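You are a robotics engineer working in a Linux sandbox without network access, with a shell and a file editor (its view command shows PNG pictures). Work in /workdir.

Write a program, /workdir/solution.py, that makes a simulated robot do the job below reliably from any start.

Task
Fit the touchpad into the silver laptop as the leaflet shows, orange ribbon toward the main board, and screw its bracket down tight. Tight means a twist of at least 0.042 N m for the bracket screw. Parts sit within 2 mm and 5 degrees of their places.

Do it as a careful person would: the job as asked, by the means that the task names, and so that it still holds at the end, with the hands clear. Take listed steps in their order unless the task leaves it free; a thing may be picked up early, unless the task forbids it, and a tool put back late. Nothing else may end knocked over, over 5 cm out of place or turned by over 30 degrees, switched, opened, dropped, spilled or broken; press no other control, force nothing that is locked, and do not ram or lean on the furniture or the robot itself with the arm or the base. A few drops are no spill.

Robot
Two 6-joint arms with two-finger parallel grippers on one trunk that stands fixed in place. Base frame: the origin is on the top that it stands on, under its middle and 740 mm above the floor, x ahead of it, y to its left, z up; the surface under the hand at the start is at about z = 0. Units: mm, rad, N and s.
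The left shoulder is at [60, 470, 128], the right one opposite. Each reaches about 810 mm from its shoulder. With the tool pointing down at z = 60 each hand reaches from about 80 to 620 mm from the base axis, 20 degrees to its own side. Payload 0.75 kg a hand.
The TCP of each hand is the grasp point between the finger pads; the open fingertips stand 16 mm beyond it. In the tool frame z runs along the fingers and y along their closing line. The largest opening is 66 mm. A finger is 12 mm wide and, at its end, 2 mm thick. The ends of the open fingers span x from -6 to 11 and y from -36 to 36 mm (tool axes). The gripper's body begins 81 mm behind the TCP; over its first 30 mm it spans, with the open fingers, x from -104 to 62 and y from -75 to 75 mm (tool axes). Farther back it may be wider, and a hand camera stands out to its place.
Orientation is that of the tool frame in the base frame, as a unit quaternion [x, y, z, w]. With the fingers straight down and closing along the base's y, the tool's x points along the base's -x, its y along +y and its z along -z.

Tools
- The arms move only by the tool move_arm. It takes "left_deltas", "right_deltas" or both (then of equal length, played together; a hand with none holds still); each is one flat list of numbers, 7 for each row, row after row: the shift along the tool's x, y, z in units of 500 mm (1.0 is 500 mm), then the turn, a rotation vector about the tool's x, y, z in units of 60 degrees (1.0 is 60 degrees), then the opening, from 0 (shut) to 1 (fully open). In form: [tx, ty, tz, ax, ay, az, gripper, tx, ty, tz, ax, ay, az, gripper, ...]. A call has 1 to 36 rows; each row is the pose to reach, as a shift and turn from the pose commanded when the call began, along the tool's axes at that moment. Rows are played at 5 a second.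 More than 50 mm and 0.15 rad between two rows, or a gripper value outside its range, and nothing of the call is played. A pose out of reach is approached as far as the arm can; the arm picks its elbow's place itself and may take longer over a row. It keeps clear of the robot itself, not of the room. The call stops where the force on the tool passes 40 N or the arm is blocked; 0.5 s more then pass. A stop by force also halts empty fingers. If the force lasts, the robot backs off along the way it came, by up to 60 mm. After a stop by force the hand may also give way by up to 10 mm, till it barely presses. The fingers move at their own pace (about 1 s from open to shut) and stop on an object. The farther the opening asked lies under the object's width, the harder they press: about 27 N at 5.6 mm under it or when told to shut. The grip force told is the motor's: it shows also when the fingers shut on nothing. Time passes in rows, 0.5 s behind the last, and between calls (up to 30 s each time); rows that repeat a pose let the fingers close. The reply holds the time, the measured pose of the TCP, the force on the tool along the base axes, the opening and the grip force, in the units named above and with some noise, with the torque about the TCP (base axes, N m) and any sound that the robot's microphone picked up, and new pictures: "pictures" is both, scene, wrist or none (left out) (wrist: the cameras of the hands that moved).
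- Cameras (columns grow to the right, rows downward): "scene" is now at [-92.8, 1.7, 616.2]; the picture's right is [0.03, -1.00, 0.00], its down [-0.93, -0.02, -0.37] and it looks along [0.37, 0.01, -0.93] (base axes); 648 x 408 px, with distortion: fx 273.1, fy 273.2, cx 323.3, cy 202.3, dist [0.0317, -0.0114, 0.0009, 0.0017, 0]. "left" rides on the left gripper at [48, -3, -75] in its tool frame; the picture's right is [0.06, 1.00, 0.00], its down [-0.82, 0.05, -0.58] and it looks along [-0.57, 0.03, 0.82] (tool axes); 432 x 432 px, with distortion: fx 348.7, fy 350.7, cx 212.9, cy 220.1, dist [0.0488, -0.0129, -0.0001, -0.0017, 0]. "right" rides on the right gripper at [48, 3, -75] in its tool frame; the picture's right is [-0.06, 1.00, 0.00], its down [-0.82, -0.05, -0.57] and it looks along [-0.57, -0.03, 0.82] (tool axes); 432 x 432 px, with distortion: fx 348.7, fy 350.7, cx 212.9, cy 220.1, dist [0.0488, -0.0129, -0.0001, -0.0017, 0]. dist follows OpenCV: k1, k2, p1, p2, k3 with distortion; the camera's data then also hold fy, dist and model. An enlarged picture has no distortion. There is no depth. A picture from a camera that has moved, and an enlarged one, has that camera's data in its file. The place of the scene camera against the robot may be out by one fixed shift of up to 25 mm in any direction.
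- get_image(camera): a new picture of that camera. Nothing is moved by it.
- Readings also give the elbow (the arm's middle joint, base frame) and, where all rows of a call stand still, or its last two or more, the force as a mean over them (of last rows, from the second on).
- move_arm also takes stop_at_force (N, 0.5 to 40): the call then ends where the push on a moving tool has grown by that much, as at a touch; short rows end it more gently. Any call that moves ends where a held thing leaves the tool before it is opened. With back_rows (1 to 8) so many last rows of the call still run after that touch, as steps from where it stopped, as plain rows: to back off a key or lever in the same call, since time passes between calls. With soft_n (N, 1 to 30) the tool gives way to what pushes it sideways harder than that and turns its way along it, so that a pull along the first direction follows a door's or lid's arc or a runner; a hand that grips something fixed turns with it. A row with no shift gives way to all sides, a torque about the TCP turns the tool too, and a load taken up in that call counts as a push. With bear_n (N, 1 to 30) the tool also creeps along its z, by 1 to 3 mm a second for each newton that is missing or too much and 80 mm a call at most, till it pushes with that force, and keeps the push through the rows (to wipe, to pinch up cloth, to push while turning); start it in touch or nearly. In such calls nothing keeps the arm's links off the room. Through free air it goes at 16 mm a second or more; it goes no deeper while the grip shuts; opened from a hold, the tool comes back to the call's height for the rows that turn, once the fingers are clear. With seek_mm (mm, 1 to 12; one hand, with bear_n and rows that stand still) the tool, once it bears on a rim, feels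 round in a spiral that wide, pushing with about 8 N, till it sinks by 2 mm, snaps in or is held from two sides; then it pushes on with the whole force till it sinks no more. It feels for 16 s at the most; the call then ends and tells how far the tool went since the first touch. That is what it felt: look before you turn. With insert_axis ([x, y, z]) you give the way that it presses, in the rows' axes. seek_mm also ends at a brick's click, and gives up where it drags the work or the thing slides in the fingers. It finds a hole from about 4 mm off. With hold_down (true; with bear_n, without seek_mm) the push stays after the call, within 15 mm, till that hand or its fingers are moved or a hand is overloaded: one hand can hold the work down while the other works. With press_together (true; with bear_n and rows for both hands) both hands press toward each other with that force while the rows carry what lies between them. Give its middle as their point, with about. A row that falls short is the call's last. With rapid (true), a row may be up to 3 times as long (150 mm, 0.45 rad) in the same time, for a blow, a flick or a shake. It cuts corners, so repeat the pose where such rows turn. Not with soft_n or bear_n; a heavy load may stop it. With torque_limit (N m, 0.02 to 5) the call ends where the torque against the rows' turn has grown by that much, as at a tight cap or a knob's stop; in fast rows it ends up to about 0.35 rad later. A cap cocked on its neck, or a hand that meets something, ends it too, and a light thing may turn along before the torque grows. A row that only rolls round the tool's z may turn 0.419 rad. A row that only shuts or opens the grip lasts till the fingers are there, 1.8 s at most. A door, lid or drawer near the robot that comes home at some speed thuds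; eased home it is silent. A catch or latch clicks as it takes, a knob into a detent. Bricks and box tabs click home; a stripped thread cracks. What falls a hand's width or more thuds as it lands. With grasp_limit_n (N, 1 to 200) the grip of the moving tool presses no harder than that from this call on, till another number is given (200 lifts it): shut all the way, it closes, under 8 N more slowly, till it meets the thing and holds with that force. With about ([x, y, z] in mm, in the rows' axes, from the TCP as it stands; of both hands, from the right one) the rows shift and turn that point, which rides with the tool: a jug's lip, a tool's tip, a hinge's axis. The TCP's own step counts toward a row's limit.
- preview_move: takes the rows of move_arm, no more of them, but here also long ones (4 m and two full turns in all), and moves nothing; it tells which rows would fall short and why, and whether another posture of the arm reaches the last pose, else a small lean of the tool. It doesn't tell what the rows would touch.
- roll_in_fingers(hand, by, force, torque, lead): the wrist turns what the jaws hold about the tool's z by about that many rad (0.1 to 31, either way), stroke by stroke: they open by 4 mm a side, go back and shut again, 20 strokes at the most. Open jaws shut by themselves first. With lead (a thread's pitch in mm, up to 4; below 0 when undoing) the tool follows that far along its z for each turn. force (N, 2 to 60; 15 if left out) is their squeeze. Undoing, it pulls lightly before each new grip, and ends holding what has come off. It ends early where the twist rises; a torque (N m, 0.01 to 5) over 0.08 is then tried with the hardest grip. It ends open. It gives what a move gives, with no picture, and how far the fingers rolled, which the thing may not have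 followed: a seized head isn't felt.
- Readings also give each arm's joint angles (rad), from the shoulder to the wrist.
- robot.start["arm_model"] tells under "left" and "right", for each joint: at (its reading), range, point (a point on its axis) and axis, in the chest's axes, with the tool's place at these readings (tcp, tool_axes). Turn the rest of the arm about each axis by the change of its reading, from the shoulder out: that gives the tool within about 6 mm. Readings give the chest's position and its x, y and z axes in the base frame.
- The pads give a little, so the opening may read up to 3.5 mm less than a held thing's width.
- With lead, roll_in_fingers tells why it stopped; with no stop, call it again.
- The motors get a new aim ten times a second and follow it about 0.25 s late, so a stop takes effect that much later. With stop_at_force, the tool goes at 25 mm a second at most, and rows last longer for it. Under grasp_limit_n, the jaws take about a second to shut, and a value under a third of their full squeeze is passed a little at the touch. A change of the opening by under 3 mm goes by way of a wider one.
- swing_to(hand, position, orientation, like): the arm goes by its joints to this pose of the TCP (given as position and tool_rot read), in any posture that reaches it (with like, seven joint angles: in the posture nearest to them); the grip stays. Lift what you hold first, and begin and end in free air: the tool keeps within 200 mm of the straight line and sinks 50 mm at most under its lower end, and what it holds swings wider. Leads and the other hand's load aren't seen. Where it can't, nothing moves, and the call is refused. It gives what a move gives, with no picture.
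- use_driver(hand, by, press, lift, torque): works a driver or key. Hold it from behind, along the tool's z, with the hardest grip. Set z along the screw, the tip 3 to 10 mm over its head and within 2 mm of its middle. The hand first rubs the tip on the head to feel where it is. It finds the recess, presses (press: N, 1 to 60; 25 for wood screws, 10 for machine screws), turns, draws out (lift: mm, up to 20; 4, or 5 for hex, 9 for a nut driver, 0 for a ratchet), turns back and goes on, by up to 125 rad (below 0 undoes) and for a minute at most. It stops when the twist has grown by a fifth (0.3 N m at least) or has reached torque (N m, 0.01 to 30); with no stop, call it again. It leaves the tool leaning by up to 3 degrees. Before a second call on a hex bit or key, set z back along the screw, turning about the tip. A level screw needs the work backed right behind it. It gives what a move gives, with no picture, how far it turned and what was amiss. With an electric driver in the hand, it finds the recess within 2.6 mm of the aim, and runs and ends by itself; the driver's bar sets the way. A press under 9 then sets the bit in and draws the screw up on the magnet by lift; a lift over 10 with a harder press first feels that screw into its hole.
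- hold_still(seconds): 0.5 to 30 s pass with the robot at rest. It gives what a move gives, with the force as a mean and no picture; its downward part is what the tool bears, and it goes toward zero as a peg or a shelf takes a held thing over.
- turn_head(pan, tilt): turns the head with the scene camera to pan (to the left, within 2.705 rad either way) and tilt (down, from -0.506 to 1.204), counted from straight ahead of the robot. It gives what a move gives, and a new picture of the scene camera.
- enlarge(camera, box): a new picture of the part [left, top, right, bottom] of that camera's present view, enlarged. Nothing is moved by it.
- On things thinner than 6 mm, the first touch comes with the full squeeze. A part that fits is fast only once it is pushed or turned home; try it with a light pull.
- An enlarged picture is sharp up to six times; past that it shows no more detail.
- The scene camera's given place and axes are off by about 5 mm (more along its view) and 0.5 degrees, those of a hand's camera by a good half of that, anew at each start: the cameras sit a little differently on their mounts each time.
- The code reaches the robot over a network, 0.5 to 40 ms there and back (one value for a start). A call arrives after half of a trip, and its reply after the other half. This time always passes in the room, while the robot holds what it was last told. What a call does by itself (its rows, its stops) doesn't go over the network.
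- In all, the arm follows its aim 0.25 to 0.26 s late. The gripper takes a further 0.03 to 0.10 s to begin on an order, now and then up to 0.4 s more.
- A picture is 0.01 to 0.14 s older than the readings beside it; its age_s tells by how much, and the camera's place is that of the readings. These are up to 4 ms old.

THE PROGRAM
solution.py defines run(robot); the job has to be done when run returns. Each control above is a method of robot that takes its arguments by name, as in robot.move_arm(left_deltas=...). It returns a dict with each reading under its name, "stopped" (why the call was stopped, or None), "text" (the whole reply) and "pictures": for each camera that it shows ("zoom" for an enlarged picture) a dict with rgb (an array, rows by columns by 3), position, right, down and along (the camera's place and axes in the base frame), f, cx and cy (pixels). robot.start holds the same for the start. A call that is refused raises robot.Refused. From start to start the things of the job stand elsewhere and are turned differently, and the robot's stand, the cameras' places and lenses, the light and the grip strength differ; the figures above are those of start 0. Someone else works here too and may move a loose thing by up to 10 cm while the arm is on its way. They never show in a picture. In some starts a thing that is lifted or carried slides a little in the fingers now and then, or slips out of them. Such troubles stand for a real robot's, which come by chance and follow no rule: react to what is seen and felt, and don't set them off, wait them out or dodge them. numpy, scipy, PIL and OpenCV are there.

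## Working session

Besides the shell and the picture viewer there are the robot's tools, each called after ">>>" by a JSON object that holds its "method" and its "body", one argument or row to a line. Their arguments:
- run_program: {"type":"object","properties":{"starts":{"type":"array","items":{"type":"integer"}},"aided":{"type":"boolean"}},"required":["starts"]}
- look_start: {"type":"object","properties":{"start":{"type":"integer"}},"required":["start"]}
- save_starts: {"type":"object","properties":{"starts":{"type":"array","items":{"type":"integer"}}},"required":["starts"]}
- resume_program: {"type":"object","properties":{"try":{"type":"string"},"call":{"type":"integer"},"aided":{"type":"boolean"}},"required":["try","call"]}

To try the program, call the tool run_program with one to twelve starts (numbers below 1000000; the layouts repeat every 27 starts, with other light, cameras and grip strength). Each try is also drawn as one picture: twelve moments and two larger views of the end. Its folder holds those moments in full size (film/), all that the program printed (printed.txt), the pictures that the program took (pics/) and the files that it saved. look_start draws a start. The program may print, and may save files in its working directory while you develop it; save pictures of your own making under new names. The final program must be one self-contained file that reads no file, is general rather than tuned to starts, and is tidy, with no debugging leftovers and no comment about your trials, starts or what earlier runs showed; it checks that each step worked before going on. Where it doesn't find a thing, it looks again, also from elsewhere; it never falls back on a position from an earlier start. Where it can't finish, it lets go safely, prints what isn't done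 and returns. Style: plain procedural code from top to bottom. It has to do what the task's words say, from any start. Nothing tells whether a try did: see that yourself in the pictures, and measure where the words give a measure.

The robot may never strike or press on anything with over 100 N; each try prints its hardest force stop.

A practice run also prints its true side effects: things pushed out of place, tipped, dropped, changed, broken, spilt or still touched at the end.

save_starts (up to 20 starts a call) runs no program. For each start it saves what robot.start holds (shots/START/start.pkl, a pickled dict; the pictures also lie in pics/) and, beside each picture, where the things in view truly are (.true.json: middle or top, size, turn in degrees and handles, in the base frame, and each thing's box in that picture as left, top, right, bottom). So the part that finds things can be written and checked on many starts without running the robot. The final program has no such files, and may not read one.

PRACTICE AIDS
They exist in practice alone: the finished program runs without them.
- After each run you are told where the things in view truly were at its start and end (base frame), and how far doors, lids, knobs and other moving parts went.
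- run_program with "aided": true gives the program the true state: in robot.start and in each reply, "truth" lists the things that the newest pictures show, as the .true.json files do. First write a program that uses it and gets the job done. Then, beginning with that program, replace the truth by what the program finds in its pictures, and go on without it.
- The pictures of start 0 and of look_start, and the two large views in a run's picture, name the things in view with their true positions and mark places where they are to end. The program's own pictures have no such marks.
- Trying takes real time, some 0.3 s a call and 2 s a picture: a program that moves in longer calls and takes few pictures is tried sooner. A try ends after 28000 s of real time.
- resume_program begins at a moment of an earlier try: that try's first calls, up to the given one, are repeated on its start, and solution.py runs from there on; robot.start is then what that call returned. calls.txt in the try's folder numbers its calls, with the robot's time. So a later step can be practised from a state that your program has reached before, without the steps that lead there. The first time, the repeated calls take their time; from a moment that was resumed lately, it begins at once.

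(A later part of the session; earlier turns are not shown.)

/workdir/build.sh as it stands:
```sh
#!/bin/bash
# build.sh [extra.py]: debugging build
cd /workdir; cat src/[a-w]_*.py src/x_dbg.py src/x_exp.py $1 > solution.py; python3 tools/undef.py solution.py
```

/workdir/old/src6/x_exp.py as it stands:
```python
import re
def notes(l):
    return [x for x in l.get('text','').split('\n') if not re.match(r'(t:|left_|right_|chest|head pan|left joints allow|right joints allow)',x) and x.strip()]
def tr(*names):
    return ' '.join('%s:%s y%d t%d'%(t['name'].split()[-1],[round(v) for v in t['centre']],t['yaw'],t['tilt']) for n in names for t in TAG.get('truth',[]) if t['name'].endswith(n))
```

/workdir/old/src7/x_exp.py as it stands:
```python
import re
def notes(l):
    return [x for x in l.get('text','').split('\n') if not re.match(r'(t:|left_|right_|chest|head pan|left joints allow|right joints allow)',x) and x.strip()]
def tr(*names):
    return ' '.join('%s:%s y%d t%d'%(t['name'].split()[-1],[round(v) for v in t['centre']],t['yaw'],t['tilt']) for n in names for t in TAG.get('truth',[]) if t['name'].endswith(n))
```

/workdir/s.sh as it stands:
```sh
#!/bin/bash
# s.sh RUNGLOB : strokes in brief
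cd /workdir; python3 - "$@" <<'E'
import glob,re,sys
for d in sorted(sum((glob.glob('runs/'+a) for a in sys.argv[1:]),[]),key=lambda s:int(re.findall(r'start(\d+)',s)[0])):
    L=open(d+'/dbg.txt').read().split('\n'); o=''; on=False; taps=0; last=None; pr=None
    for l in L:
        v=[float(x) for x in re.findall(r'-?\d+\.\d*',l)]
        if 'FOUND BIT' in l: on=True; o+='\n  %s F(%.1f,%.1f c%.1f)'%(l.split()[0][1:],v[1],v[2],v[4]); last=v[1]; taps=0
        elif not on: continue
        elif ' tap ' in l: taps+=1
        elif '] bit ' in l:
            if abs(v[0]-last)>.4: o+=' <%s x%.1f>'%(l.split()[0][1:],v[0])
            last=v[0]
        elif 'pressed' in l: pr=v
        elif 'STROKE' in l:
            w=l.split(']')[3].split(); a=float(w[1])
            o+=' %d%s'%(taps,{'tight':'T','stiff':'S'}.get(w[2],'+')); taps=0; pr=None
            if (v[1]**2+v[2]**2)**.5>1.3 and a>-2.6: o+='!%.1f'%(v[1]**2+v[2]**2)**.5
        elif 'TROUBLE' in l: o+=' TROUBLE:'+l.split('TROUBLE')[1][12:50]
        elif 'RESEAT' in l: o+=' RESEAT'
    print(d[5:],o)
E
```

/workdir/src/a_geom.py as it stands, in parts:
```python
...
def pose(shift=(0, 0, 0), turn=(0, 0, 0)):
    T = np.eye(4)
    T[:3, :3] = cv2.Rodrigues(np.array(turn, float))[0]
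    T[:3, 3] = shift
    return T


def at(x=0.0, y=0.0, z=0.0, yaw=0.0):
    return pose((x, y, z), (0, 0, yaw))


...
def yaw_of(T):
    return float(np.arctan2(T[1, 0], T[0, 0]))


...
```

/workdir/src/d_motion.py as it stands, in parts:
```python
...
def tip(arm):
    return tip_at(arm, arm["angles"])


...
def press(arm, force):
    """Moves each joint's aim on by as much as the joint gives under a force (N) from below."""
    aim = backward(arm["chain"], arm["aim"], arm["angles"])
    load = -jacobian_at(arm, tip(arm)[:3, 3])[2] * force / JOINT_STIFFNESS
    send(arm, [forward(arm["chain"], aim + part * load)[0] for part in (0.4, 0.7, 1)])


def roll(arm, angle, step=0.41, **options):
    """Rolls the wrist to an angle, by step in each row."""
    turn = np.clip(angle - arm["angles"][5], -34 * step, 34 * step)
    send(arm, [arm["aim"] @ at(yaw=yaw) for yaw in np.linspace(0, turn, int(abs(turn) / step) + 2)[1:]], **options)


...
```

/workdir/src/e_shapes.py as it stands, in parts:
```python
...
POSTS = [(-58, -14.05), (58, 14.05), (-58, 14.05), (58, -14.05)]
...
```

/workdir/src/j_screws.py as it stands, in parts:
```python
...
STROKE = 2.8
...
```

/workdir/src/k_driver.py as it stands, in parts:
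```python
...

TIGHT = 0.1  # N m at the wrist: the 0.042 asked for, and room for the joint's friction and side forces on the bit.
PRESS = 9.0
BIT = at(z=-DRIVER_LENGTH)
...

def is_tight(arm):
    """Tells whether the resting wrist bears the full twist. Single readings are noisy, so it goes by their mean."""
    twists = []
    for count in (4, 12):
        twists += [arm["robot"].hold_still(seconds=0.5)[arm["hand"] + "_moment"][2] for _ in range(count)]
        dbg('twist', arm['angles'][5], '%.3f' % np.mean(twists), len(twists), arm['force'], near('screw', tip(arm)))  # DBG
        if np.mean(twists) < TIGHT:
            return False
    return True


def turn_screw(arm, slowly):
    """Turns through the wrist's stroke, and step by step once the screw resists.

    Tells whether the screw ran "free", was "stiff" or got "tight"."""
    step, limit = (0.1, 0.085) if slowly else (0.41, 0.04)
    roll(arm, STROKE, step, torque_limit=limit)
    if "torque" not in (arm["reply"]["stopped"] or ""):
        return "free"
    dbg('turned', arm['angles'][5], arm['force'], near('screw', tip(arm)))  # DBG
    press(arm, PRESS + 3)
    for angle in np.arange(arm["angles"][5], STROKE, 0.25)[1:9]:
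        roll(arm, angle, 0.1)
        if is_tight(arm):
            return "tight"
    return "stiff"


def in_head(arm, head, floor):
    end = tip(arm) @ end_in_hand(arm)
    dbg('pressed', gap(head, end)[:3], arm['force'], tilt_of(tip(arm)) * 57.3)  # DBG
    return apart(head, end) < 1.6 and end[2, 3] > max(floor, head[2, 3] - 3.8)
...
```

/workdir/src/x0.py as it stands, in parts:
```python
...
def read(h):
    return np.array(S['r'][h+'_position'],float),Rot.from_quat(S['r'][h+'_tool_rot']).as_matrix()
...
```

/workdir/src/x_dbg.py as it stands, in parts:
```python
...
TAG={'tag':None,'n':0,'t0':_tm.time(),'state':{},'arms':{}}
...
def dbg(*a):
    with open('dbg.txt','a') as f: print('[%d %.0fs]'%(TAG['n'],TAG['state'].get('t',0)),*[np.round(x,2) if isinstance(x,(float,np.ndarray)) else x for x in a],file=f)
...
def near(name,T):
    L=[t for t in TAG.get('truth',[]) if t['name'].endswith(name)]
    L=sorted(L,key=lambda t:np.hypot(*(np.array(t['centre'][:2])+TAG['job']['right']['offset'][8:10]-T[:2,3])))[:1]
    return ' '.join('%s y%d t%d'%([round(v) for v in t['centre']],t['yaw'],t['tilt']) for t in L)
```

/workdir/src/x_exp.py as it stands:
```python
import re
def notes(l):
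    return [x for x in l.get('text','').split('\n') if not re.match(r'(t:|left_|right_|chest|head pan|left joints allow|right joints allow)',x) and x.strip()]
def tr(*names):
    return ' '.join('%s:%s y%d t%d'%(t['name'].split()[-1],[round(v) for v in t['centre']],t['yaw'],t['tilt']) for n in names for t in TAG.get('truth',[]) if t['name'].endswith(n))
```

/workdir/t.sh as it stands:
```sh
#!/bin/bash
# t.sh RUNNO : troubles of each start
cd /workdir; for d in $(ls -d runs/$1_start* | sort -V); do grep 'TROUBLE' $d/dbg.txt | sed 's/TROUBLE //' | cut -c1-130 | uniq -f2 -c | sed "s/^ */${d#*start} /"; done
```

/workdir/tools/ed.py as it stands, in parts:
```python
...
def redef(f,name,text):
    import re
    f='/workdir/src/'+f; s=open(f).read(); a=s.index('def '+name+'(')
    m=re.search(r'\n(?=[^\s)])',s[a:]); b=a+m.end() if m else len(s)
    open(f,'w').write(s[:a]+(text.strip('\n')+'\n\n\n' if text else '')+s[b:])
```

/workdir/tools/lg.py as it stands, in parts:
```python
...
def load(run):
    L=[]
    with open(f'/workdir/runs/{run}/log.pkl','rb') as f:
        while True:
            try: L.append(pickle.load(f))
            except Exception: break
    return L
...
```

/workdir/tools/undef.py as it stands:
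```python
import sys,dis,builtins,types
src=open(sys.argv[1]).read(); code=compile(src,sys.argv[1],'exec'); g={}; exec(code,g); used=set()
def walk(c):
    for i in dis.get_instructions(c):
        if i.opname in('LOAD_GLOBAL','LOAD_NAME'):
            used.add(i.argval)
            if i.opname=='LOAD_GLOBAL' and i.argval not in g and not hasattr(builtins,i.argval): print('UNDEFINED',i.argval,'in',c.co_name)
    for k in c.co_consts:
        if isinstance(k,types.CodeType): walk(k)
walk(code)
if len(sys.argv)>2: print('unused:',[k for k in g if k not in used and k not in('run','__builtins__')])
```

>>> {"method": "run_program", "body": {
  "starts": [62,63,64,65,66,67,68,69,70,71,79,80],
  "aided": true
}}

```text
start 62: the program ran to its end; ended at 1221 s after 859 calls; force stops 0; side effects: none; picture: runs/073_start62/film.png
truly, at the start (base frame, mm): green touchpad middle [266.0, 309.0, 14.0], turned -95.0 degrees; touchpad bracket middle [177.0, 321.0, 16.0], turned -100.0 degrees; small screwdriver middle [308.0, -276.0, 76.0], turned -83.0 degrees; leaflet middle [491.0, -6.0, 133.0], turned -96.0 degrees; screwdriver stand middle [307.0, -276.0, 23.0], turned -83.0 degrees; silver laptop middle [208.0, 30.0, 10.0], turned -90.0 degrees; duct tape middle [530.0, -390.0, 24.0], turned -90.0 degrees; screw rack middle [146.0, -264.0, 7.0], turned -51.0 degrees; parts board middle [222.0, 315.0, 6.0], turned -98.0 degrees; blue drive carton middle [250.0, -560.0, 9.0], turned -95.0 degrees; mug middle [520.0, 430.0, 48.0], turned 60.0 degrees; green memory carton middle [110.0, -570.0, 9.0], turned -86.0 degrees
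truly, at the end (base frame, mm): green touchpad middle [138.0, 30.0, 11.0], turned -90.0 degrees; touchpad bracket middle [138.0, 30.0, 18.0], turned -90.0 degrees; small screwdriver middle [308.0, -275.0, 76.0], turned -79.0 degrees; screwdriver stand middle [307.0, -275.0, 23.0], turned -83.0 degrees; parts board middle [222.0, 315.0, 6.0], turned -98.0 degrees; screw rack middle [147.0, -264.0, 7.0], turned -51.0 degrees; mug middle [520.0, 430.0, 48.0], turned 60.0 degrees; duct tape middle [530.0, -390.0, 24.0], turned -90.0 degrees; blue drive carton middle [250.0, -560.0, 9.0], turned -95.0 degrees; silver laptop middle [207.0, 30.0, 10.0], turned -90.0 degrees; leaflet middle [491.0, -6.0, 133.0], turned -96.0 degrees; green memory carton middle [110.0, -570.0, 9.0], turned -86.0 degrees
truly, parts that move: flat brown box left side turns from 90 (shut) to 0 (open) degrees: 0 at the start, 0 to 0 on the way, 0 at the end; flat brown box left back ear turns from 90 (shut) to 0 (open) degrees: 0 at the start, 0 to 0 on the way, 0 at the end; flat brown box left front ear turns from 90 (shut) to 0 (open) degrees: -0 at the start, -0 to -0 on the way, -0 at the end; flat brown box left lid wing turns from 90 (shut) to 0 (open) degrees: 0 at the start, 0 to 0 on the way, 0 at the end
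The touchpad and its bracket are in, and the four screws are tight.

start 63: the program ran to its end; ended at 1465 s after 1056 calls; force stops 0; side effects: none; picture: runs/073_start63/film.png
truly, at the start (base frame, mm): green touchpad middle [321.0, 299.0, 14.0], turned -97.0 degrees; touchpad bracket middle [232.0, 314.0, 16.0], turned -102.0 degrees; small screwdriver middle [329.0, -265.0, 76.0], turned -128.0 degrees; leaflet middle [522.0, 4.0, 133.0], turned -89.0 degrees; screwdriver stand middle [329.0, -264.0, 23.0], turned -128.0 degrees; silver laptop middle [208.0, 30.0, 10.0], turned -90.0 degrees; duct tape middle [530.0, -390.0, 24.0], turned -90.0 degrees; parts board middle [276.0, 306.0, 6.0], turned -100.0 degrees; screw rack middle [135.0, -255.0, 7.0], turned -71.0 degrees; blue drive carton middle [250.0, -560.0, 9.0], turned -95.0 degrees; mug middle [520.0, 430.0, 48.0], turned 60.0 degrees
truly, at the end (base frame, mm): green touchpad middle [139.0, 28.0, 11.0], turned -90.0 degrees; touchpad bracket middle [139.0, 28.0, 18.0], turned -90.0 degrees; small screwdriver middle [330.0, -263.0, 76.0], turned -131.0 degrees; screwdriver stand middle [329.0, -263.0, 23.0], turned -129.0 degrees; parts board middle [276.0, 306.0, 6.0], turned -100.0 degrees; screw rack middle [135.0, -255.0, 7.0], turned -70.0 degrees; mug middle [520.0, 430.0, 48.0], turned 60.0 degrees; duct tape middle [530.0, -390.0, 24.0], turned -90.0 degrees; blue drive carton middle [250.0, -560.0, 9.0], turned -95.0 degrees; silver laptop middle [208.0, 29.0, 10.0], turned -90.0 degrees; green memory carton middle [110.0, -570.0, 9.0], turned -86.0 degrees; leaflet middle [522.0, 4.0, 133.0], turned -89.0 degrees
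truly, parts that move: flat brown box left side turns from 90 (shut) to 0 (open) degrees: 0 at the start, 0 to 0 on the way, 0 at the end; flat brown box left front ear turns from 90 (shut) to 0 (open) degrees: -0 at the start, -0 to -0 on the way, -0 at the end; flat brown box left back ear turns from 90 (shut) to 0 (open) degrees: 0 at the start, 0 to 0 on the way, 0 at the end; flat brown box left lid wing turns from 90 (shut) to 0 (open) degrees: 0 at the start, 0 to 0 on the way, 0 at the end
The touchpad and its bracket are in, and the four screws are tight.

start 64: the program ran to its end; ended at 1311 s after 904 calls; force stops 0; side effects: none; picture: runs/073_start64/film.png
truly, at the start (base frame, mm): green touchpad middle [184.0, 296.0, 14.0], turned -89.0 degrees; touchpad bracket middle [94.0, 298.0, 16.0], turned -94.0 degrees; leaflet middle [446.0, 51.0, 133.0], turned -91.0 degrees; silver laptop middle [208.0, 30.0, 10.0], turned -90.0 degrees; small screwdriver middle [206.0, -233.0, 76.0], turned -70.0 degrees; screwdriver stand middle [205.0, -233.0, 23.0], turned -70.0 degrees; parts board middle [139.0, 297.0, 6.0], turned -92.0 degrees; screw rack middle [40.0, -134.0, 7.0], turned -97.0 degrees; mug middle [520.0, 430.0, 48.0], turned 60.0 degrees; duct tape middle [530.0, -390.0, 24.0], turned -90.0 degrees
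truly, at the end (base frame, mm): green touchpad middle [139.0, 26.0, 11.0], turned -89.0 degrees; touchpad bracket middle [139.0, 26.0, 18.0], turned -89.0 degrees; small screwdriver middle [205.0, -233.0, 76.0], turned -69.0 degrees; screwdriver stand middle [205.0, -233.0, 23.0], turned -70.0 degrees; parts board middle [139.0, 297.0, 6.0], turned -92.0 degrees; mug middle [520.0, 430.0, 48.0], turned 60.0 degrees; leaflet middle [446.0, 51.0, 133.0], turned -91.0 degrees; duct tape middle [530.0, -390.0, 24.0], turned -90.0 degrees; blue drive carton middle [250.0, -560.0, 9.0], turned -95.0 degrees; silver laptop middle [208.0, 27.0, 10.0], turned -89.0 degrees; screw rack middle [40.0, -132.0, 7.0], turned -97.0 degrees; green memory carton middle [110.0, -570.0, 9.0], turned -86.0 degrees
The touchpad and its bracket are in, and the four screws are tight.

start 65: the program ran to its end; ended at 1192 s after 857 calls; force stops 0; side effects: none; picture: runs/073_start65/film.png
truly, at the start (base frame, mm): green touchpad middle [280.0, 360.0, 14.0], turned -52.0 degrees; touchpad bracket middle [206.0, 308.0, 16.0], turned -57.0 degrees; small screwdriver middle [305.0, -241.0, 76.0], turned -86.0 degrees; leaflet middle [468.0, -51.0, 133.0], turned -87.0 degrees; screwdriver stand middle [304.0, -240.0, 23.0], turned -86.0 degrees; silver laptop middle [208.0, 30.0, 10.0], turned -90.0 degrees; parts board middle [243.0, 334.0, 6.0], turned -55.0 degrees; screw rack middle [22.0, -252.0, 7.0], turned -63.0 degrees; duct tape middle [530.0, -390.0, 24.0], turned -90.0 degrees; mug middle [520.0, 430.0, 48.0], turned 60.0 degrees
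truly, at the end (base frame, mm): green touchpad middle [139.0, 29.0, 11.0], turned -90.0 degrees; touchpad bracket middle [140.0, 29.0, 18.0], turned -90.0 degrees; small screwdriver middle [306.0, -240.0, 76.0], turned -88.0 degrees; screwdriver stand middle [305.0, -240.0, 23.0], turned -86.0 degrees; parts board middle [243.0, 334.0, 6.0], turned -55.0 degrees; mug middle [520.0, 430.0, 48.0], turned 60.0 degrees; leaflet middle [468.0, -51.0, 133.0], turned -87.0 degrees; duct tape middle [530.0, -390.0, 24.0], turned -90.0 degrees; blue drive carton middle [250.0, -560.0, 9.0], turned -95.0 degrees; screw rack middle [22.0, -252.0, 7.0], turned -63.0 degrees; silver laptop middle [209.0, 30.0, 10.0], turned -90.0 degrees; green memory carton middle [110.0, -570.0, 9.0], turned -86.0 degrees
truly, parts that move: flat brown box left front ear turns from 90 (shut) to 0 (open) degrees: -0 at the start, -0 to -0 on the way, -0 at the end; flat brown box left side turns from 90 (shut) to 0 (open) degrees: 0 at the start, 0 to 0 on the way, 0 at the end; flat brown box left back ear turns from 90 (shut) to 0 (open) degrees: 0 at the start, 0 to 0 on the way, 0 at the end
The touchpad and its bracket are in, and the four screws are tight.

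start 66: the program ran to its end; ended at 1179 s after 879 calls; force stops 0; side effects: none; picture: runs/073_start66/film.png
truly, at the start (base frame, mm): green touchpad middle [304.0, 349.0, 14.0], turned -111.0 degrees; touchpad bracket middle [222.0, 386.0, 16.0], turned -116.0 degrees; leaflet middle [466.0, -65.0, 133.0], turned -88.0 degrees; small screwdriver middle [213.0, -288.0, 76.0], turned -100.0 degrees; silver laptop middle [208.0, 30.0, 10.0], turned -90.0 degrees; screwdriver stand middle [212.0, -287.0, 23.0], turned -100.0 degrees; screw rack middle [100.0, -294.0, 7.0], turned -113.0 degrees; parts board middle [263.0, 367.0, 6.0], turned -114.0 degrees; duct tape middle [530.0, -390.0, 24.0], turned -90.0 degrees
truly, at the end (base frame, mm): green touchpad middle [140.0, 31.0, 11.0], turned -90.0 degrees; touchpad bracket middle [140.0, 31.0, 18.0], turned -90.0 degrees; small screwdriver middle [214.0, -288.0, 76.0], turned -102.0 degrees; screwdriver stand middle [212.0, -287.0, 23.0], turned -100.0 degrees; parts board middle [263.0, 367.0, 6.0], turned -114.0 degrees; screw rack middle [100.0, -293.0, 7.0], turned -113.0 degrees; mug middle [520.0, 430.0, 48.0], turned 60.0 degrees; leaflet middle [466.0, -65.0, 133.0], turned -88.0 degrees; duct tape middle [530.0, -390.0, 24.0], turned -90.0 degrees; blue drive carton middle [250.0, -560.0, 9.0], turned -95.0 degrees; silver laptop middle [209.0, 31.0, 10.0], turned -90.0 degrees; green memory carton middle [110.0, -570.0, 9.0], turned -86.0 degrees
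truly, parts that move: flat brown box left side turns from 90 (shut) to 0 (open) degrees: 0 at the start, 0 to 0 on the way, 0 at the end; flat brown box left front ear turns from 90 (shut) to 0 (open) degrees: -0 at the start, -0 to -0 on the way, -0 at the end; flat brown box left back ear turns from 90 (shut) to 0 (open) degrees: 0 at the start, 0 to 0 on the way, 0 at the end; flat brown box left lid wing turns from 90 (shut) to 0 (open) degrees: 0 at the start, 0 to 0 on the way, 0 at the end
The touchpad and its bracket are in, and the four screws are tight.

start 67: the program ran to its end; ended at 1204 s after 864 calls; force stops 0; side effects: none; picture: runs/073_start67/film.png
truly, at the start (base frame, mm): green touchpad middle [286.0, 302.0, 14.0], turned -106.0 degrees; touchpad bracket middle [202.0, 332.0, 16.0], turned -111.0 degrees; small screwdriver middle [255.0, -228.0, 76.0], turned -93.0 degrees; screwdriver stand middle [254.0, -227.0, 23.0], turned -93.0 degrees; silver laptop middle [208.0, 30.0, 10.0], turned -90.0 degrees; leaflet middle [486.0, -61.0, 133.0], turned -93.0 degrees; duct tape middle [530.0, -390.0, 24.0], turned -90.0 degrees; screw rack middle [95.0, -284.0, 7.0], turned -84.0 degrees; blue drive carton middle [250.0, -560.0, 9.0], turned -95.0 degrees; parts board middle [244.0, 317.0, 6.0], turned -109.0 degrees; green memory carton middle [110.0, -570.0, 9.0], turned -86.0 degrees
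truly, at the end (base frame, mm): green touchpad middle [139.0, 29.0, 11.0], turned -90.0 degrees; touchpad bracket middle [139.0, 29.0, 18.0], turned -90.0 degrees; small screwdriver middle [254.0, -226.0, 76.0], turned -92.0 degrees; screwdriver stand middle [254.0, -227.0, 23.0], turned -93.0 degrees; parts board middle [244.0, 317.0, 6.0], turned -109.0 degrees; screw rack middle [95.0, -282.0, 7.0], turned -84.0 degrees; mug middle [520.0, 430.0, 48.0], turned 60.0 degrees; leaflet middle [486.0, -61.0, 133.0], turned -93.0 degrees; duct tape middle [530.0, -390.0, 24.0], turned -90.0 degrees; blue drive carton middle [250.0, -560.0, 9.0], turned -95.0 degrees; silver laptop middle [208.0, 30.0, 10.0], turned -90.0 degrees; green memory carton middle [110.0, -570.0, 9.0], turned -86.0 degrees
truly, parts that move: flat brown box left front ear turns from 90 (shut) to 0 (open) degrees: -0 at the start, -0 to -0 on the way, -0 at the end; flat brown box left side turns from 90 (shut) to 0 (open) degrees: 0 at the start, 0 to 0 on the way, 0 at the end; flat brown box left back ear turns from 90 (shut) to 0 (open) degrees: 0 at the start, 0 to 0 on the way, 0 at the end; flat brown box left lid wing turns from 90 (shut) to 0 (open) degrees: 0 at the start, 0 to 0 on the way, 0 at the end
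The touchpad and its bracket are in, and the four screws are tight.

start 68: the program ran to its end; ended at 1231 s after 835 calls; force stops 0; side effects: none; picture: runs/073_start68/film.png
truly, at the start (base frame, mm): green touchpad middle [222.0, 318.0, 14.0], turned -84.0 degrees; touchpad bracket middle [132.0, 313.0, 16.0], turned -89.0 degrees; small screwdriver middle [266.0, -218.0, 76.0], turned -57.0 degrees; silver laptop middle [208.0, 30.0, 10.0], turned -90.0 degrees; leaflet middle [481.0, -36.0, 133.0], turned -88.0 degrees; screwdriver stand middle [265.0, -218.0, 23.0], turned -57.0 degrees; screw rack middle [154.0, -303.0, 7.0], turned -86.0 degrees; duct tape middle [530.0, -390.0, 24.0], turned -90.0 degrees; parts board middle [177.0, 316.0, 6.0], turned -87.0 degrees; blue drive carton middle [250.0, -560.0, 9.0], turned -95.0 degrees
truly, at the end (base frame, mm): green touchpad middle [138.0, 31.0, 11.0], turned -90.0 degrees; touchpad bracket middle [139.0, 31.0, 18.0], turned -90.0 degrees; small screwdriver middle [266.0, -219.0, 76.0], turned -53.0 degrees; screwdriver stand middle [265.0, -218.0, 23.0], turned -57.0 degrees; parts board middle [177.0, 316.0, 6.0], turned -87.0 degrees; screw rack middle [154.0, -302.0, 7.0], turned -86.0 degrees; mug middle [520.0, 430.0, 48.0], turned 60.0 degrees; blue drive carton middle [250.0, -560.0, 9.0], turned -95.0 degrees; duct tape middle [530.0, -390.0, 24.0], turned -90.0 degrees; silver laptop middle [208.0, 31.0, 10.0], turned -90.0 degrees; leaflet middle [481.0, -36.0, 133.0], turned -88.0 degrees; green memory carton middle [110.0, -570.0, 9.0], turned -86.0 degrees
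truly, parts that move: flat brown box left side turns from 90 (shut) to 0 (open) degrees: 0 at the start, 0 to 0 on the way, 0 at the end; flat brown box left back ear turns from 90 (shut) to 0 (open) degrees: 0 at the start, 0 to 0 on the way, 0 at the end; flat brown box left front ear turns from 90 (shut) to 0 (open) degrees: -0 at the start, -0 to -0 on the way, -0 at the end; flat brown box left lid wing turns from 90 (shut) to 0 (open) degrees: 0 at the start, 0 to 0 on the way, 0 at the end
The touchpad and its bracket are in, and the four screws are tight.

start 69: the program ran to its end; ended at 1197 s after 885 calls; force stops 0; side effects: none; picture: runs/073_start69/film.png
truly, at the start (base frame, mm): green touchpad middle [286.0, 352.0, 14.0], turned -82.0 degrees; touchpad bracket middle [196.0, 344.0, 16.0], turned -87.0 degrees; small screwdriver middle [238.0, -279.0, 76.0], turned -127.0 degrees; leaflet middle [471.0, -53.0, 133.0], turned -91.0 degrees; silver laptop middle [208.0, 30.0, 10.0], turned -90.0 degrees; screwdriver stand middle [238.0, -278.0, 23.0], turned -127.0 degrees; screw rack middle [120.0, -258.0, 7.0], turned -74.0 degrees; parts board middle [241.0, 348.0, 6.0], turned -85.0 degrees; duct tape middle [530.0, -390.0, 24.0], turned -90.0 degrees; mug middle [520.0, 430.0, 48.0], turned 60.0 degrees
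truly, at the end (base frame, mm): green touchpad middle [140.0, 30.0, 11.0], turned -90.0 degrees; touchpad bracket middle [139.0, 29.0, 18.0], turned -90.0 degrees; small screwdriver middle [237.0, -279.0, 76.0], turned -124.0 degrees; screwdriver stand middle [236.0, -278.0, 23.0], turned -126.0 degrees; parts board middle [241.0, 348.0, 6.0], turned -85.0 degrees; screw rack middle [120.0, -257.0, 7.0], turned -74.0 degrees; mug middle [520.0, 430.0, 48.0], turned 60.0 degrees; duct tape middle [530.0, -390.0, 24.0], turned -90.0 degrees; leaflet middle [471.0, -53.0, 133.0], turned -91.0 degrees; blue drive carton middle [250.0, -560.0, 9.0], turned -95.0 degrees; silver laptop middle [208.0, 29.0, 10.0], turned -90.0 degrees; green memory carton middle [110.0, -570.0, 9.0], turned -86.0 degrees
truly, parts that move: flat brown box left side turns from 90 (shut) to 0 (open) degrees: 0 at the start, 0 to 0 on the way, 0 at the end; flat brown box left front ear turns from 90 (shut) to 0 (open) degrees: -0 at the start, -0 to -0 on the way, -0 at the end; flat brown box left back ear turns from 90 (shut) to 0 (open) degrees: 0 at the start, 0 to 0 on the way, 0 at the end; flat brown box left lid wing turns from 90 (shut) to 0 (open) degrees: 0 at the start, 0 to 0 on the way, 0 at the end
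The touchpad and its bracket are in, and the four screws are tight.

start 70: the program ran to its end; ended at 1517 s after 1091 calls; force stops 0; side effects: none; picture: runs/073_start70/film.png
truly, at the start (base frame, mm): green touchpad middle [251.0, 326.0, 14.0], turned -73.0 degrees; touchpad bracket middle [164.0, 304.0, 16.0], turned -78.0 degrees; small screwdriver middle [303.0, -205.0, 76.0], turned -81.0 degrees; leaflet middle [485.0, 39.0, 133.0], turned -85.0 degrees; silver laptop middle [208.0, 30.0, 10.0], turned -90.0 degrees; screwdriver stand middle [302.0, -204.0, 23.0], turned -81.0 degrees; screw rack middle [172.0, -243.0, 7.0], turned -85.0 degrees; parts board middle [207.0, 315.0, 6.0], turned -76.0 degrees; duct tape middle [530.0, -390.0, 24.0], turned -90.0 degrees; mug middle [520.0, 430.0, 48.0], turned 60.0 degrees; blue drive carton middle [250.0, -560.0, 9.0], turned -95.0 degrees
truly, at the end (base frame, mm): green touchpad middle [139.0, 28.0, 11.0], turned -90.0 degrees; touchpad bracket middle [139.0, 28.0, 18.0], turned -90.0 degrees; small screwdriver middle [303.0, -202.0, 76.0], turned -81.0 degrees; screwdriver stand middle [303.0, -203.0, 23.0], turned -81.0 degrees; parts board middle [207.0, 315.0, 6.0], turned -76.0 degrees; screw rack middle [172.0, -243.0, 7.0], turned -85.0 degrees; mug middle [520.0, 430.0, 48.0], turned 60.0 degrees; duct tape middle [530.0, -390.0, 24.0], turned -90.0 degrees; blue drive carton middle [250.0, -560.0, 9.0], turned -95.0 degrees; leaflet middle [485.0, 39.0, 133.0], turned -85.0 degrees; silver laptop middle [208.0, 28.0, 10.0], turned -90.0 degrees; green memory carton middle [110.0, -570.0, 9.0], turned -86.0 degrees
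truly, parts that move: flat brown box left side turns from 90 (shut) to 0 (open) degrees: 0 at the start, 0 to 0 on the way, 0 at the end; flat brown box left back ear turns from 90 (shut) to 0 (open) degrees: 0 at the start, 0 to 0 on the way, 0 at the end; flat brown box left front ear turns from 90 (shut) to 0 (open) degrees: -0 at the start, -0 to -0 on the way, -0 at the end
The touchpad and its bracket are in, and the four screws are tight.

start 71: the program ran to its end; ended at 1233 s after 871 calls; force stops 0; side effects: none; picture: runs/073_start71/film.png
truly, at the start (base frame, mm): green touchpad middle [162.0, 310.0, 14.0], turned -83.0 degrees; touchpad bracket middle [72.0, 303.0, 16.0], turned -88.0 degrees; silver laptop middle [208.0, 30.0, 10.0], turned -90.0 degrees; small screwdriver middle [317.0, -268.0, 76.0], turned -66.0 degrees; leaflet middle [454.0, 59.0, 133.0], turned -91.0 degrees; screwdriver stand middle [316.0, -268.0, 23.0], turned -66.0 degrees; screw rack middle [28.0, -129.0, 7.0], turned -117.0 degrees; parts board middle [117.0, 306.0, 6.0], turned -86.0 degrees; mug middle [520.0, 430.0, 48.0], turned 60.0 degrees
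truly, at the end (base frame, mm): green touchpad middle [139.0, 31.0, 11.0], turned -90.0 degrees; touchpad bracket middle [139.0, 30.0, 18.0], turned -90.0 degrees; small screwdriver middle [316.0, -268.0, 76.0], turned -61.0 degrees; screwdriver stand middle [316.0, -268.0, 23.0], turned -66.0 degrees; parts board middle [117.0, 306.0, 6.0], turned -86.0 degrees; leaflet middle [454.0, 59.0, 133.0], turned -91.0 degrees; mug middle [520.0, 430.0, 48.0], turned 60.0 degrees; duct tape middle [530.0, -390.0, 24.0], turned -90.0 degrees; blue drive carton middle [250.0, -560.0, 9.0], turned -95.0 degrees; silver laptop middle [208.0, 30.0, 10.0], turned -90.0 degrees; green memory carton middle [110.0, -570.0, 9.0], turned -86.0 degrees; screw rack middle [27.0, -128.0, 7.0], turned -117.0 degrees
truly, parts that move: flat brown box left back ear turns from 90 (shut) to 0 (open) degrees: 0 at the start, 0 to 0 on the way, 0 at the end; flat brown box left lid wing turns from 90 (shut) to 0 (open) degrees: 0 at the start, 0 to 0 on the way, 0 at the end
The touchpad and its bracket are in, and the four screws are tight.

start 79: the program ran to its end; ended at 1199 s after 839 calls; force stops 0; side effects: none; picture: runs/073_start79/film.png
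truly, at the start (base frame, mm): green touchpad middle [250.0, 337.0, 14.0], turned -79.0 degrees; touchpad bracket middle [161.0, 324.0, 16.0], turned -84.0 degrees; small screwdriver middle [191.0, -212.0, 76.0], turned -111.0 degrees; leaflet middle [489.0, 103.0, 133.0], turned -100.0 degrees; silver laptop middle [208.0, 30.0, 10.0], turned -90.0 degrees; screwdriver stand middle [190.0, -211.0, 23.0], turned -111.0 degrees; screw rack middle [83.0, -272.0, 7.0], turned -71.0 degrees; parts board middle [205.0, 331.0, 6.0], turned -82.0 degrees; duct tape middle [530.0, -390.0, 24.0], turned -90.0 degrees; mug middle [520.0, 430.0, 48.0], turned 60.0 degrees; blue drive carton middle [250.0, -560.0, 9.0], turned -95.0 degrees
truly, at the end (base frame, mm): green touchpad middle [139.0, 27.0, 11.0], turned -89.0 degrees; touchpad bracket middle [140.0, 27.0, 18.0], turned -89.0 degrees; small screwdriver middle [190.0, -211.0, 76.0], turned -105.0 degrees; parts board middle [205.0, 331.0, 6.0], turned -82.0 degrees; screwdriver stand middle [190.0, -211.0, 23.0], turned -111.0 degrees; leaflet middle [489.0, 103.0, 133.0], turned -100.0 degrees; screw rack middle [83.0, -273.0, 7.0], turned -71.0 degrees; mug middle [520.0, 430.0, 48.0], turned 60.0 degrees; duct tape middle [530.0, -390.0, 24.0], turned -90.0 degrees; blue drive carton middle [250.0, -560.0, 9.0], turned -95.0 degrees; silver laptop middle [208.0, 28.0, 10.0], turned -89.0 degrees; green memory carton middle [110.0, -570.0, 9.0], turned -86.0 degrees
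truly, parts that move: flat brown box left front ear turns from 90 (shut) to 0 (open) degrees: -0 at the start, -0 to -0 on the way, -0 at the end; flat brown box left side turns from 90 (shut) to 0 (open) degrees: 0 at the start, 0 to 0 on the way, 0 at the end; flat brown box left back ear turns from 90 (shut) to 0 (open) degrees: 0 at the start, 0 to 0 on the way, 0 at the end
The touchpad and its bracket are in, and the four screws are tight.

start 80: the program ran to its end; ended at 1243 s after 864 calls; force stops 0; side effects: none; picture: runs/073_start80/film.png
truly, at the start (base frame, mm): green touchpad middle [292.0, 357.0, 14.0], turned -95.0 degrees; touchpad bracket middle [203.0, 370.0, 16.0], turned -100.0 degrees; leaflet middle [497.0, 7.0, 133.0], turned -92.0 degrees; small screwdriver middle [208.0, -216.0, 76.0], turned -100.0 degrees; silver laptop middle [208.0, 30.0, 10.0], turned -90.0 degrees; duct tape middle [530.0, -390.0, 24.0], turned -90.0 degrees; screwdriver stand middle [207.0, -215.0, 23.0], turned -100.0 degrees; screw rack middle [115.0, -295.0, 7.0], turned -102.0 degrees; blue drive carton middle [250.0, -560.0, 9.0], turned -95.0 degrees; parts board middle [248.0, 364.0, 6.0], turned -98.0 degrees; mug middle [520.0, 430.0, 48.0], turned 60.0 degrees
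truly, at the end (base frame, mm): green touchpad middle [138.0, 27.0, 11.0], turned -90.0 degrees; touchpad bracket middle [139.0, 27.0, 18.0], turned -90.0 degrees; small screwdriver middle [208.0, -214.0, 76.0], turned -98.0 degrees; parts board middle [248.0, 364.0, 6.0], turned -98.0 degrees; screwdriver stand middle [208.0, -215.0, 23.0], turned -100.0 degrees; screw rack middle [115.0, -296.0, 7.0], turned -102.0 degrees; mug middle [520.0, 430.0, 48.0], turned 60.0 degrees; duct tape middle [530.0, -390.0, 24.0], turned -90.0 degrees; blue drive carton middle [250.0, -560.0, 9.0], turned -95.0 degrees; silver laptop middle [208.0, 27.0, 10.0], turned -90.0 degrees; leaflet middle [497.0, 7.0, 133.0], turned -92.0 degrees; green memory carton middle [110.0, -570.0, 9.0], turned -86.0 degrees
truly, parts that move: flat brown box left side turns from 90 (shut) to 0 (open) degrees: 0 at the start, 0 to 0 on the way, 0 at the end; flat brown box left front ear turns from 90 (shut) to 0 (open) degrees: -0 at the start, -0 to -0 on the way, -0 at the end; flat brown box left back ear turns from 90 (shut) to 0 (open) degrees: 0 at the start, 0 to 0 on the way, 0 at the end; flat brown box left lid wing turns from 90 (shut) to 0 (open) degrees: 0 at the start, 0 to 0 on the way, 0 at the end
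The touchpad and its bracket are in, and the four screws are tight.
```

```bash
cd /workdir; ./t.sh 073; cat > /tmp/t5.py <<'E'
import os,sys,glob,re; os.chdir('/workdir')
for d in sorted(glob.glob('runs/%s_*'%sys.argv[1])):
    D=open(d+'/dbg.txt').read().split('\n'); o=''; tw=[]
    for l in D:
        w=l.split()
        if 'turned' in l: o+=' '+w[-2]; tw=[]
        if '] twist' in l:
            if w[5]=='16': tw.pop()
            tw.append(round(float(w[4])*100)); y=w[-2]
        if 'STROKE' in l and 'free' not in l: o+=':'+','.join(map(str,tw))+':'+y+(' |' if 'tight' in l else ' S')
    print(d[14:],o)
E
python3 /tmp/t5.py 073
```

```text
62 1 [68 55s] fit_part the touchpad slipped out of the fingers
63 1 [814 1168s] drive_screw the screwdriver slid in the fingers
63 2 [1007 1405s] put_driver_back the screwdriver slid in the fingers
64 1 [533 685s] drive_screw the screwdriver slid in the fingers
70 4 [577 741s] drive_screw the screwdriver slid in the fingers
80 1 [383 481s] drive_screw the screwdriver slid in the fingers
62  y98:8,7,7,13:y42 | y97:4,18:y70 | y103:11:y91 | y104:10:y94 |
63  y77:6,10,12:y34 | y80:8,12:y53 | y80:8,10,12:y38 | y87:7,9,11:y46 |
64  y37:4,8,8,9,12:y-31 | y178:7,8,16:y137 | y27:10,8,10,12:y-29 | y13:13:y3 |
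65  y63:6,8,9,11:y6 | y63:8,12:y36 | y54:9,8,10,15:y-1 | y54:9,12:y27 |
66  y16:6,6,10,13:y-40 | y22:7,10:y-5 | y28:8,11:y1 | y15:8,9,15:y-24 |
67  y55:6,8,10,10:y-1 | y45:13:y33 | y50:6,9,8,11:y-7 | y64:7,10:y39 |
68  y74:8,6,10,12:y18 | y69:8,9,12:y30 | y74:6,8,10:y33 | y73:6,8,12:y34 |
69  y67:7,5,6,11:y11 | y45:4,16:y17 | y67:7,9,11:y25 | y70:6,13:y42 |
70  y70:5,10,12:y28 | y80:4,16:y53 | y73:9,8,13:y31 | y88:8,10:y62 |
71  y-177::y62 S y174:6,8,12:y132 | y164:4,8,11:y123 | y22:9,12:y-5 | y-13:3,11:y-41 |
79  y66:6,8,6,9,12:y-2 | y70:10:y59 | y63:9,13:y36 | y75:6,13:y47 |
80  y49:6,8,11:y7 | y54:4,10:y29 | y45:8,9,11:y3 | y46:8,9,11:y5 |
```

```bash
cd /workdir; python3 - <<'E'
from tools.vz import *
import re
for run in ('073_start64','073_start79','073_start80','068_start60','068_start61','073_start70'):
    L=load(run); last=None; o=[]
    steps=[(int(l.split()[0][1:]),' '.join(l.split()[3:-1])) for l in open(f'runs/{run}/dbg.txt') if 'STEP' in l]
    for l in L:
        for t in l.get('truth',[]):
            if t['name'].endswith('bracket') and abs(t['centre'][1]-30)<8 and t['centre'][2]<19:
                c=tuple(round(v) for v in t['centre'][:2])
                if c!=last: o.append((l['n'],[s for n,s in steps if n<=l['n']][-1].replace('screw ','').replace('tighten','T'),c)); last=c
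    print(run,' '.join('%d/%s:%d,%d'%(a,b,*c) for a,b,c in o))
E
./s.sh '073_start63' '073_start70' '073_start64' '073_start80'
```

```text
073_start64 99/fit the bracket:139,30 167/set 1:139,29 171/set 1:139,30 232/set 2:139,29 354/set 4:139,28 412/T 1:139,29 600/T 2:139,28 702/T 3:139,27 846/T 4:139,26
073_start79 105/fit the bracket:139,30 200/set 1:139,29 359/set 4:140,27 620/T 3:140,26 782/T 4:140,27 783/T 4:140,26 784/T 4:140,27
073_start80 117/fit the bracket:139,30 465/T 1:139,29 622/T 3:139,28 806/T 4:139,27
068_start60 117/fit the bracket:139,30 187/set 1:140,30 192/set 1:140,29 195/set 1:139,30 285/set 3:139,29 297/set 3:138,27 298/set 3:138,26 299/set 3:138,27 334/set 4:139,27 456/T 1:139,26 531/T 2:138,26
068_start61 98/fit the bracket:139,30 163/set 1:138,29 177/set 1:137,29 178/set 1:138,29 277/set 3:138,28 321/set 4:138,25 325/set 4:138,24 327/set 4:137,24 372/T 1:137,25 544/T 3:138,25 578/T 3:138,26 583/T 4:138,25 596/T 4:138,26
073_start70 114/fit the bracket:139,30 197/set 1:139,29 203/set 1:140,29 211/set 1:139,29 249/set 2:140,29 347/set 3:140,30 348/set 3:140,29 503/T 1:140,30 523/T 1:140,29 529/T 1:140,30 539/T 1:140,29 619/T 2:139,29 1028/T 4:139,28
073_start63 
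  379 F(0.5,0.0 c3.4) RESEAT
  432 F(0.3,0.7 c0.3) 9+ 2+ 1+ 1+ 1+ 1+ 2T
  536 F(0.6,0.8 c0.4) 8+ 1+ 3+ 1+ 1+ 4+ 7T
  650 F(0.7,0.8 c0.3) 8+ 2+ 1+ 1+ 1+ 2+ 1T
  752 F(0.8,1.0 c0.4) 10+ 1+ 1+ 1+ 1+ 1+ <814 x3.1> TROUBLE: the screwdriver slid in the fingers
  818 F(3.2,1.2 c0.2) RESEAT
  870 F(3.3,1.2 c0.2) RESEAT <921 x1.2>
  921 F(1.0,1.2 c0.3) 9T <994 x1.5>
  994 F(1.5,1.2 c0.3) <1007 x2.7> TROUBLE:back the screwdriver slid in the finge
  1011 F(2.7,1.3 c0.2) <1023 x3.9> TROUBLE:back the screwdriver slid in the finge
  1028 F(3.9,1.2 c0.2)
073_start64 
  382 F(-1.2,-0.2 c0.9) 7+ 1+ 1+ 1+ 1+ 1+ 1T
  513 F(-0.8,1.1 c0.4) 8+ <533 x2.2> TROUBLE: the screwdriver slid in the fingers
  537 F(2.3,1.2 c0.3) 7+ 1+ 1+ 1+ 2+ 1+ 2T
  634 F(2.6,0.8 c0.2) 9+ 4+ 1+ 1+ 1+ 1+ 2+ 1T
  763 F(2.8,0.7 c0.2) 9+ 2+ 1+ 1+ 2+ 9+ 1+ 2+ 2T
  878 F(2.8,0.4 c0.2)
073_start70 
  428 F(-0.8,0.4 c0.5) 12+ 1+ 1+ 3+ 1+ 4+ 2+ 1T
  547 F(-0.1,0.6 c0.5) 10+ 1+ <577 x2.0> TROUBLE: the screwdriver slid in the fingers
  581 F(2.1,0.8 c0.4) <585 x2.7> 7+ 1+ 2+ 1+ 1+ 1T
  664 F(3.0,0.6 c0.3) RESEAT
  710 F(3.0,0.7 c0.4) RESEAT <759 x0.7>
  759 F(0.4,0.1 c0.4) 7+ <778 x2.1> TROUBLE: the screwdriver slid in the fingers
  785 F(2.0,0.3 c0.4) 7+ <804 x2.7> TROUBLE: the screwdriver slid in the fingers
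  810 F(3.0,0.4 c0.4) RESEAT <858 x1.8>
  858 F(1.5,0.7 c0.4) 12+ 1+ <890 x2.6> TROUBLE: the screwdriver slid in the fingers
  896 F(2.5,0.9 c0.4) 9+ 2+ 1T
  963 F(2.8,1.0 c0.3) 9+ 1+ 1+ 1+ 2+ 1+ 1+ 1T
  1065 F(3.1,0.8 c0.3)
073_start80 
  376 F(-1.2,0.1 c0.7) <383 x1.5> TROUBLE: the screwdriver slid in the fingers <390 x2.4>
  390 F(2.5,0.1 c0.5) 9+ 1+ 1+ 1+ 1+ 1+ 3+ 1T
  501 F(2.6,-0.1 c0.4) 7+ 1+ 1+ 1+ 1+ 1+ 1+ 2T
  600 F(2.6,-0.5 c0.3) 7+ 1+ 2+ 1+ 1+ 2+ 1T
  712 F(2.6,-0.7 c0.4) 7+ 1+ 1+ 1+ 1+ 1+ 1+ 1T
  839 F(2.9,-1.1 c0.4)
```

```bash
cd /workdir; python3 - <<'E'
from tools.ed import *
sub('k_driver.py','''TIGHT = 0.1  # N m at the wrist: the 0.042 asked for, and room for the joint's friction and side forces on the bit.
''','''TIGHT = 0.08  # N m at the wrist: the 0.042 asked for, and room for the joint's friction and side forces on the bit.
''')
redef('k_driver.py','is_tight','''
def feel_twist(arm):
    """The twist (N m) that the resting wrist bears. Single readings are noisy, so it is their mean."""
    return np.mean([arm["robot"].hold_still(seconds=0.5)[arm["hand"] + "_moment"][2] for _ in range(8)])
''')
redef('k_driver.py','turn_screw','''
def turn_screw(arm, slowly):
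    """Turns through the wrist's stroke. Tells whether the screw ran "free", was "stiff" or got "tight".

    Once the screw resists, it is turned in small steps, until it has borne the full twist over three of them."""
    step, limit = (0.1, 0.085) if slowly else (0.41, 0.04)
    roll(arm, STROKE, step, torque_limit=limit)
    if "torque" not in (arm["reply"]["stopped"] or ""):
        return "free"
    dbg('turned', arm['angles'][5], arm['force'], near('screw', tip(arm)))  # DBG
    press(arm, PRESS + 3)
    twists = [0, 0]
    for angle in np.arange(arm["angles"][5], STROKE, 0.25)[1:9]:
        roll(arm, angle, 0.1)
        twists.append(feel_twist(arm))
        dbg('twist', arm['angles'][5], '%.3f' % twists[-1], 8, arm['force'], near('screw', tip(arm)))  # DBG
        if min(twists[-1], np.mean(twists[-3:])) > TIGHT:
            return "tight"
    return "stiff"
''')
E
./build.sh
```

```text
(no output)
```

View /workdir/runs/073_start64/film.png

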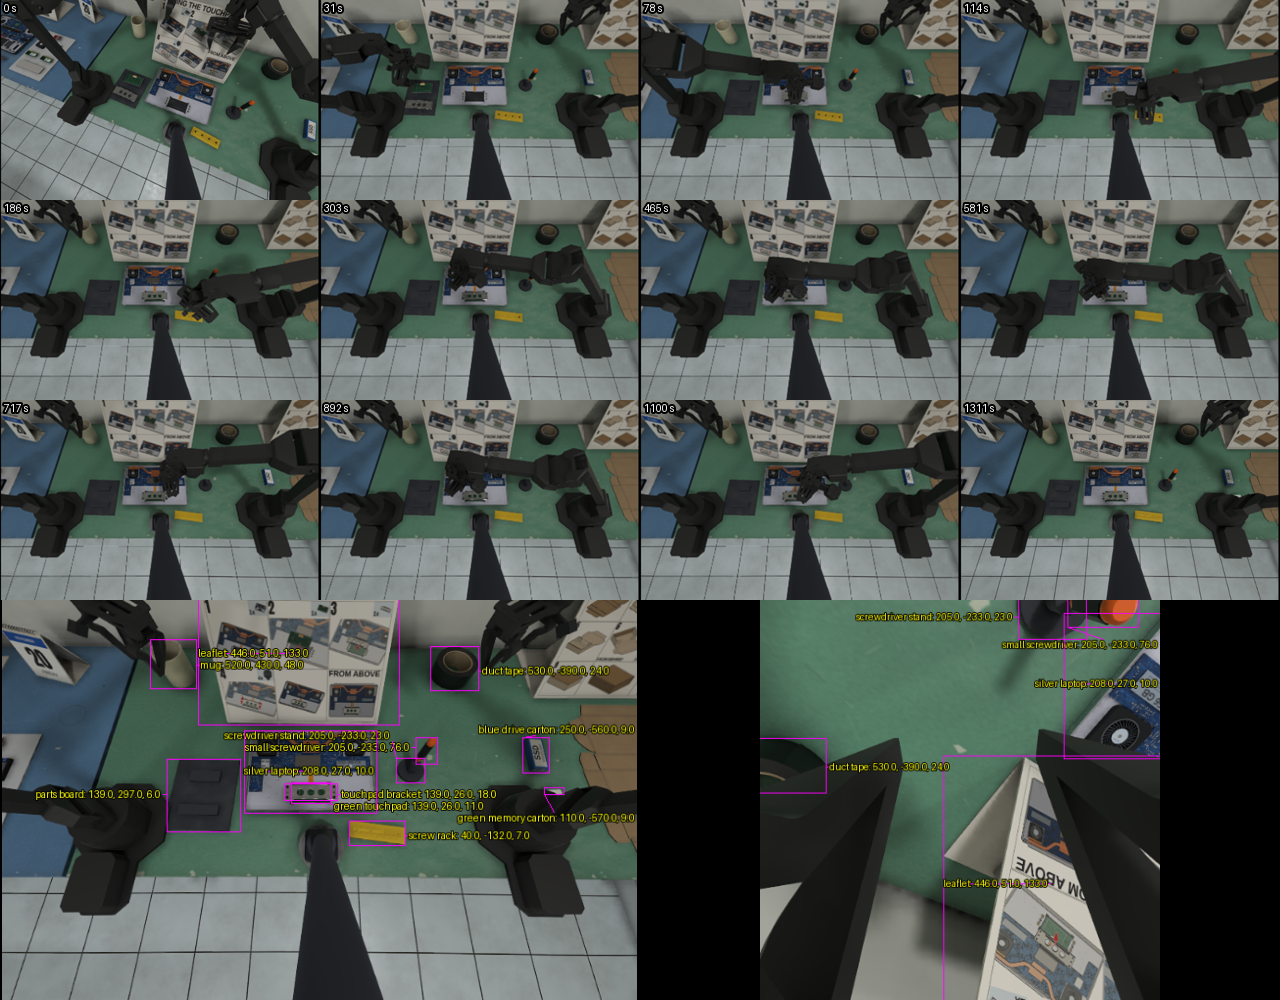

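```bash
cd /workdir; ls -lt exp | head -30; grep -l -i "shift\|perturb\|moved" exp/* | head; cat exp/half.py
```

```text
total 72
-rw-r--r-- 1 agent agent  376 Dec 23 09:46 tq2.py
-rw-r--r-- 1 agent agent  826 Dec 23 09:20 tq.py
-rw-r--r-- 1 agent agent  427 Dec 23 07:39 drv.py
-rw-r--r-- 1 agent agent  555 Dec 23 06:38 sync.py
-rw-r--r-- 1 agent agent  277 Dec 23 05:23 lean.py
-rw-r--r-- 1 agent agent 1533 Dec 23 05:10 pinch2.py
-rw-r--r-- 1 agent agent   63 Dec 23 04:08 half.py
-rw-r--r-- 1 agent agent  561 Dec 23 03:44 reach2.py
-rw-r--r-- 1 agent agent  341 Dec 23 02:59 drive.py
-rw-r--r-- 1 agent agent 1051 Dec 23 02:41 tap2.py
-rw-r--r-- 1 agent agent 1884 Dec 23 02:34 deep3.py
-rw-r--r-- 1 agent agent 1232 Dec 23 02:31 deep2.py
-rw-r--r-- 1 agent agent 1137 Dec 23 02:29 deep.py
-rw-r--r-- 1 agent agent  725 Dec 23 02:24 pivot.py
-rw-r--r-- 1 agent agent 1013 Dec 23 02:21 rest_look.py
-rw-r--r-- 1 agent agent  846 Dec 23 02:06 noise.py
-rw-r--r-- 1 agent agent 1212 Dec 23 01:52 bear.py
-rw-r--r-- 1 agent agent  872 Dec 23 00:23 tap.py
def drive_screw(job,post): pass
def put_driver_back(job): pass
```

```bash
cd /workdir; cat > exp/shift.py <<'E'
_attempt=attempt
def attempt(job,step,*a):
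    if 'rng' not in TAG:
        TAG['rng']=np.random.default_rng(int(job['robot'].start['left_position'][1]*10)+5000); TAG['hard']=TAG['rng'].random()<.5
    rng=TAG['rng']
    def shove(*names,about=(0,0)):
        T=job[names[0]]['pose']@at(*about)
        while True:
            d=rng.uniform(40,100)*at(yaw=rng.uniform(0,6.28))[:3,0]; p=T[:3,3]+d
            if p[0]>(170 if names[0]=='seat' else 40) and abs(p[1])<370 and np.hypot(p[0]-60,abs(p[1])-470)>170: break
        M=pose(p)@at(yaw=rng.uniform(-1,1)*(.1 if names[0]=='seat' else .3))@pose(-T[:3,3])
        for n in names: job[n]['pose']=M@job[n]['pose']
        dbg('TROUBLE SHOVE',names[0],d.round()[:2],round(yaw_of(M),2),step.__name__)
    n=step.__name__; k=POSTS.index(a[0]) if n.endswith('screw') else -1
    if n=='fit_part': shove('pad' if a[0] is job['pad'] else 'bracket')
    if n=='set_screw' and k in(0,2): shove('rack')
    if n=='drive_screw' and k==0: shove('stand')
    if TAG['hard']:
        if n=='calibrate' and rng.random()<.5: shove('seat',about=(0,69))
        if n=='fit_part' and rng.random()<.5: shove('seat',about=(0,69))
        if (n,k) in (('set_screw',1),('drive_screw',1)): shove('seat','bracket',about=(0,69))
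        if n=='put_driver_back': shove('stand')
    return _attempt(job,step,*a)
E
./build.sh exp/shift.py
```

```text
(no output)
```

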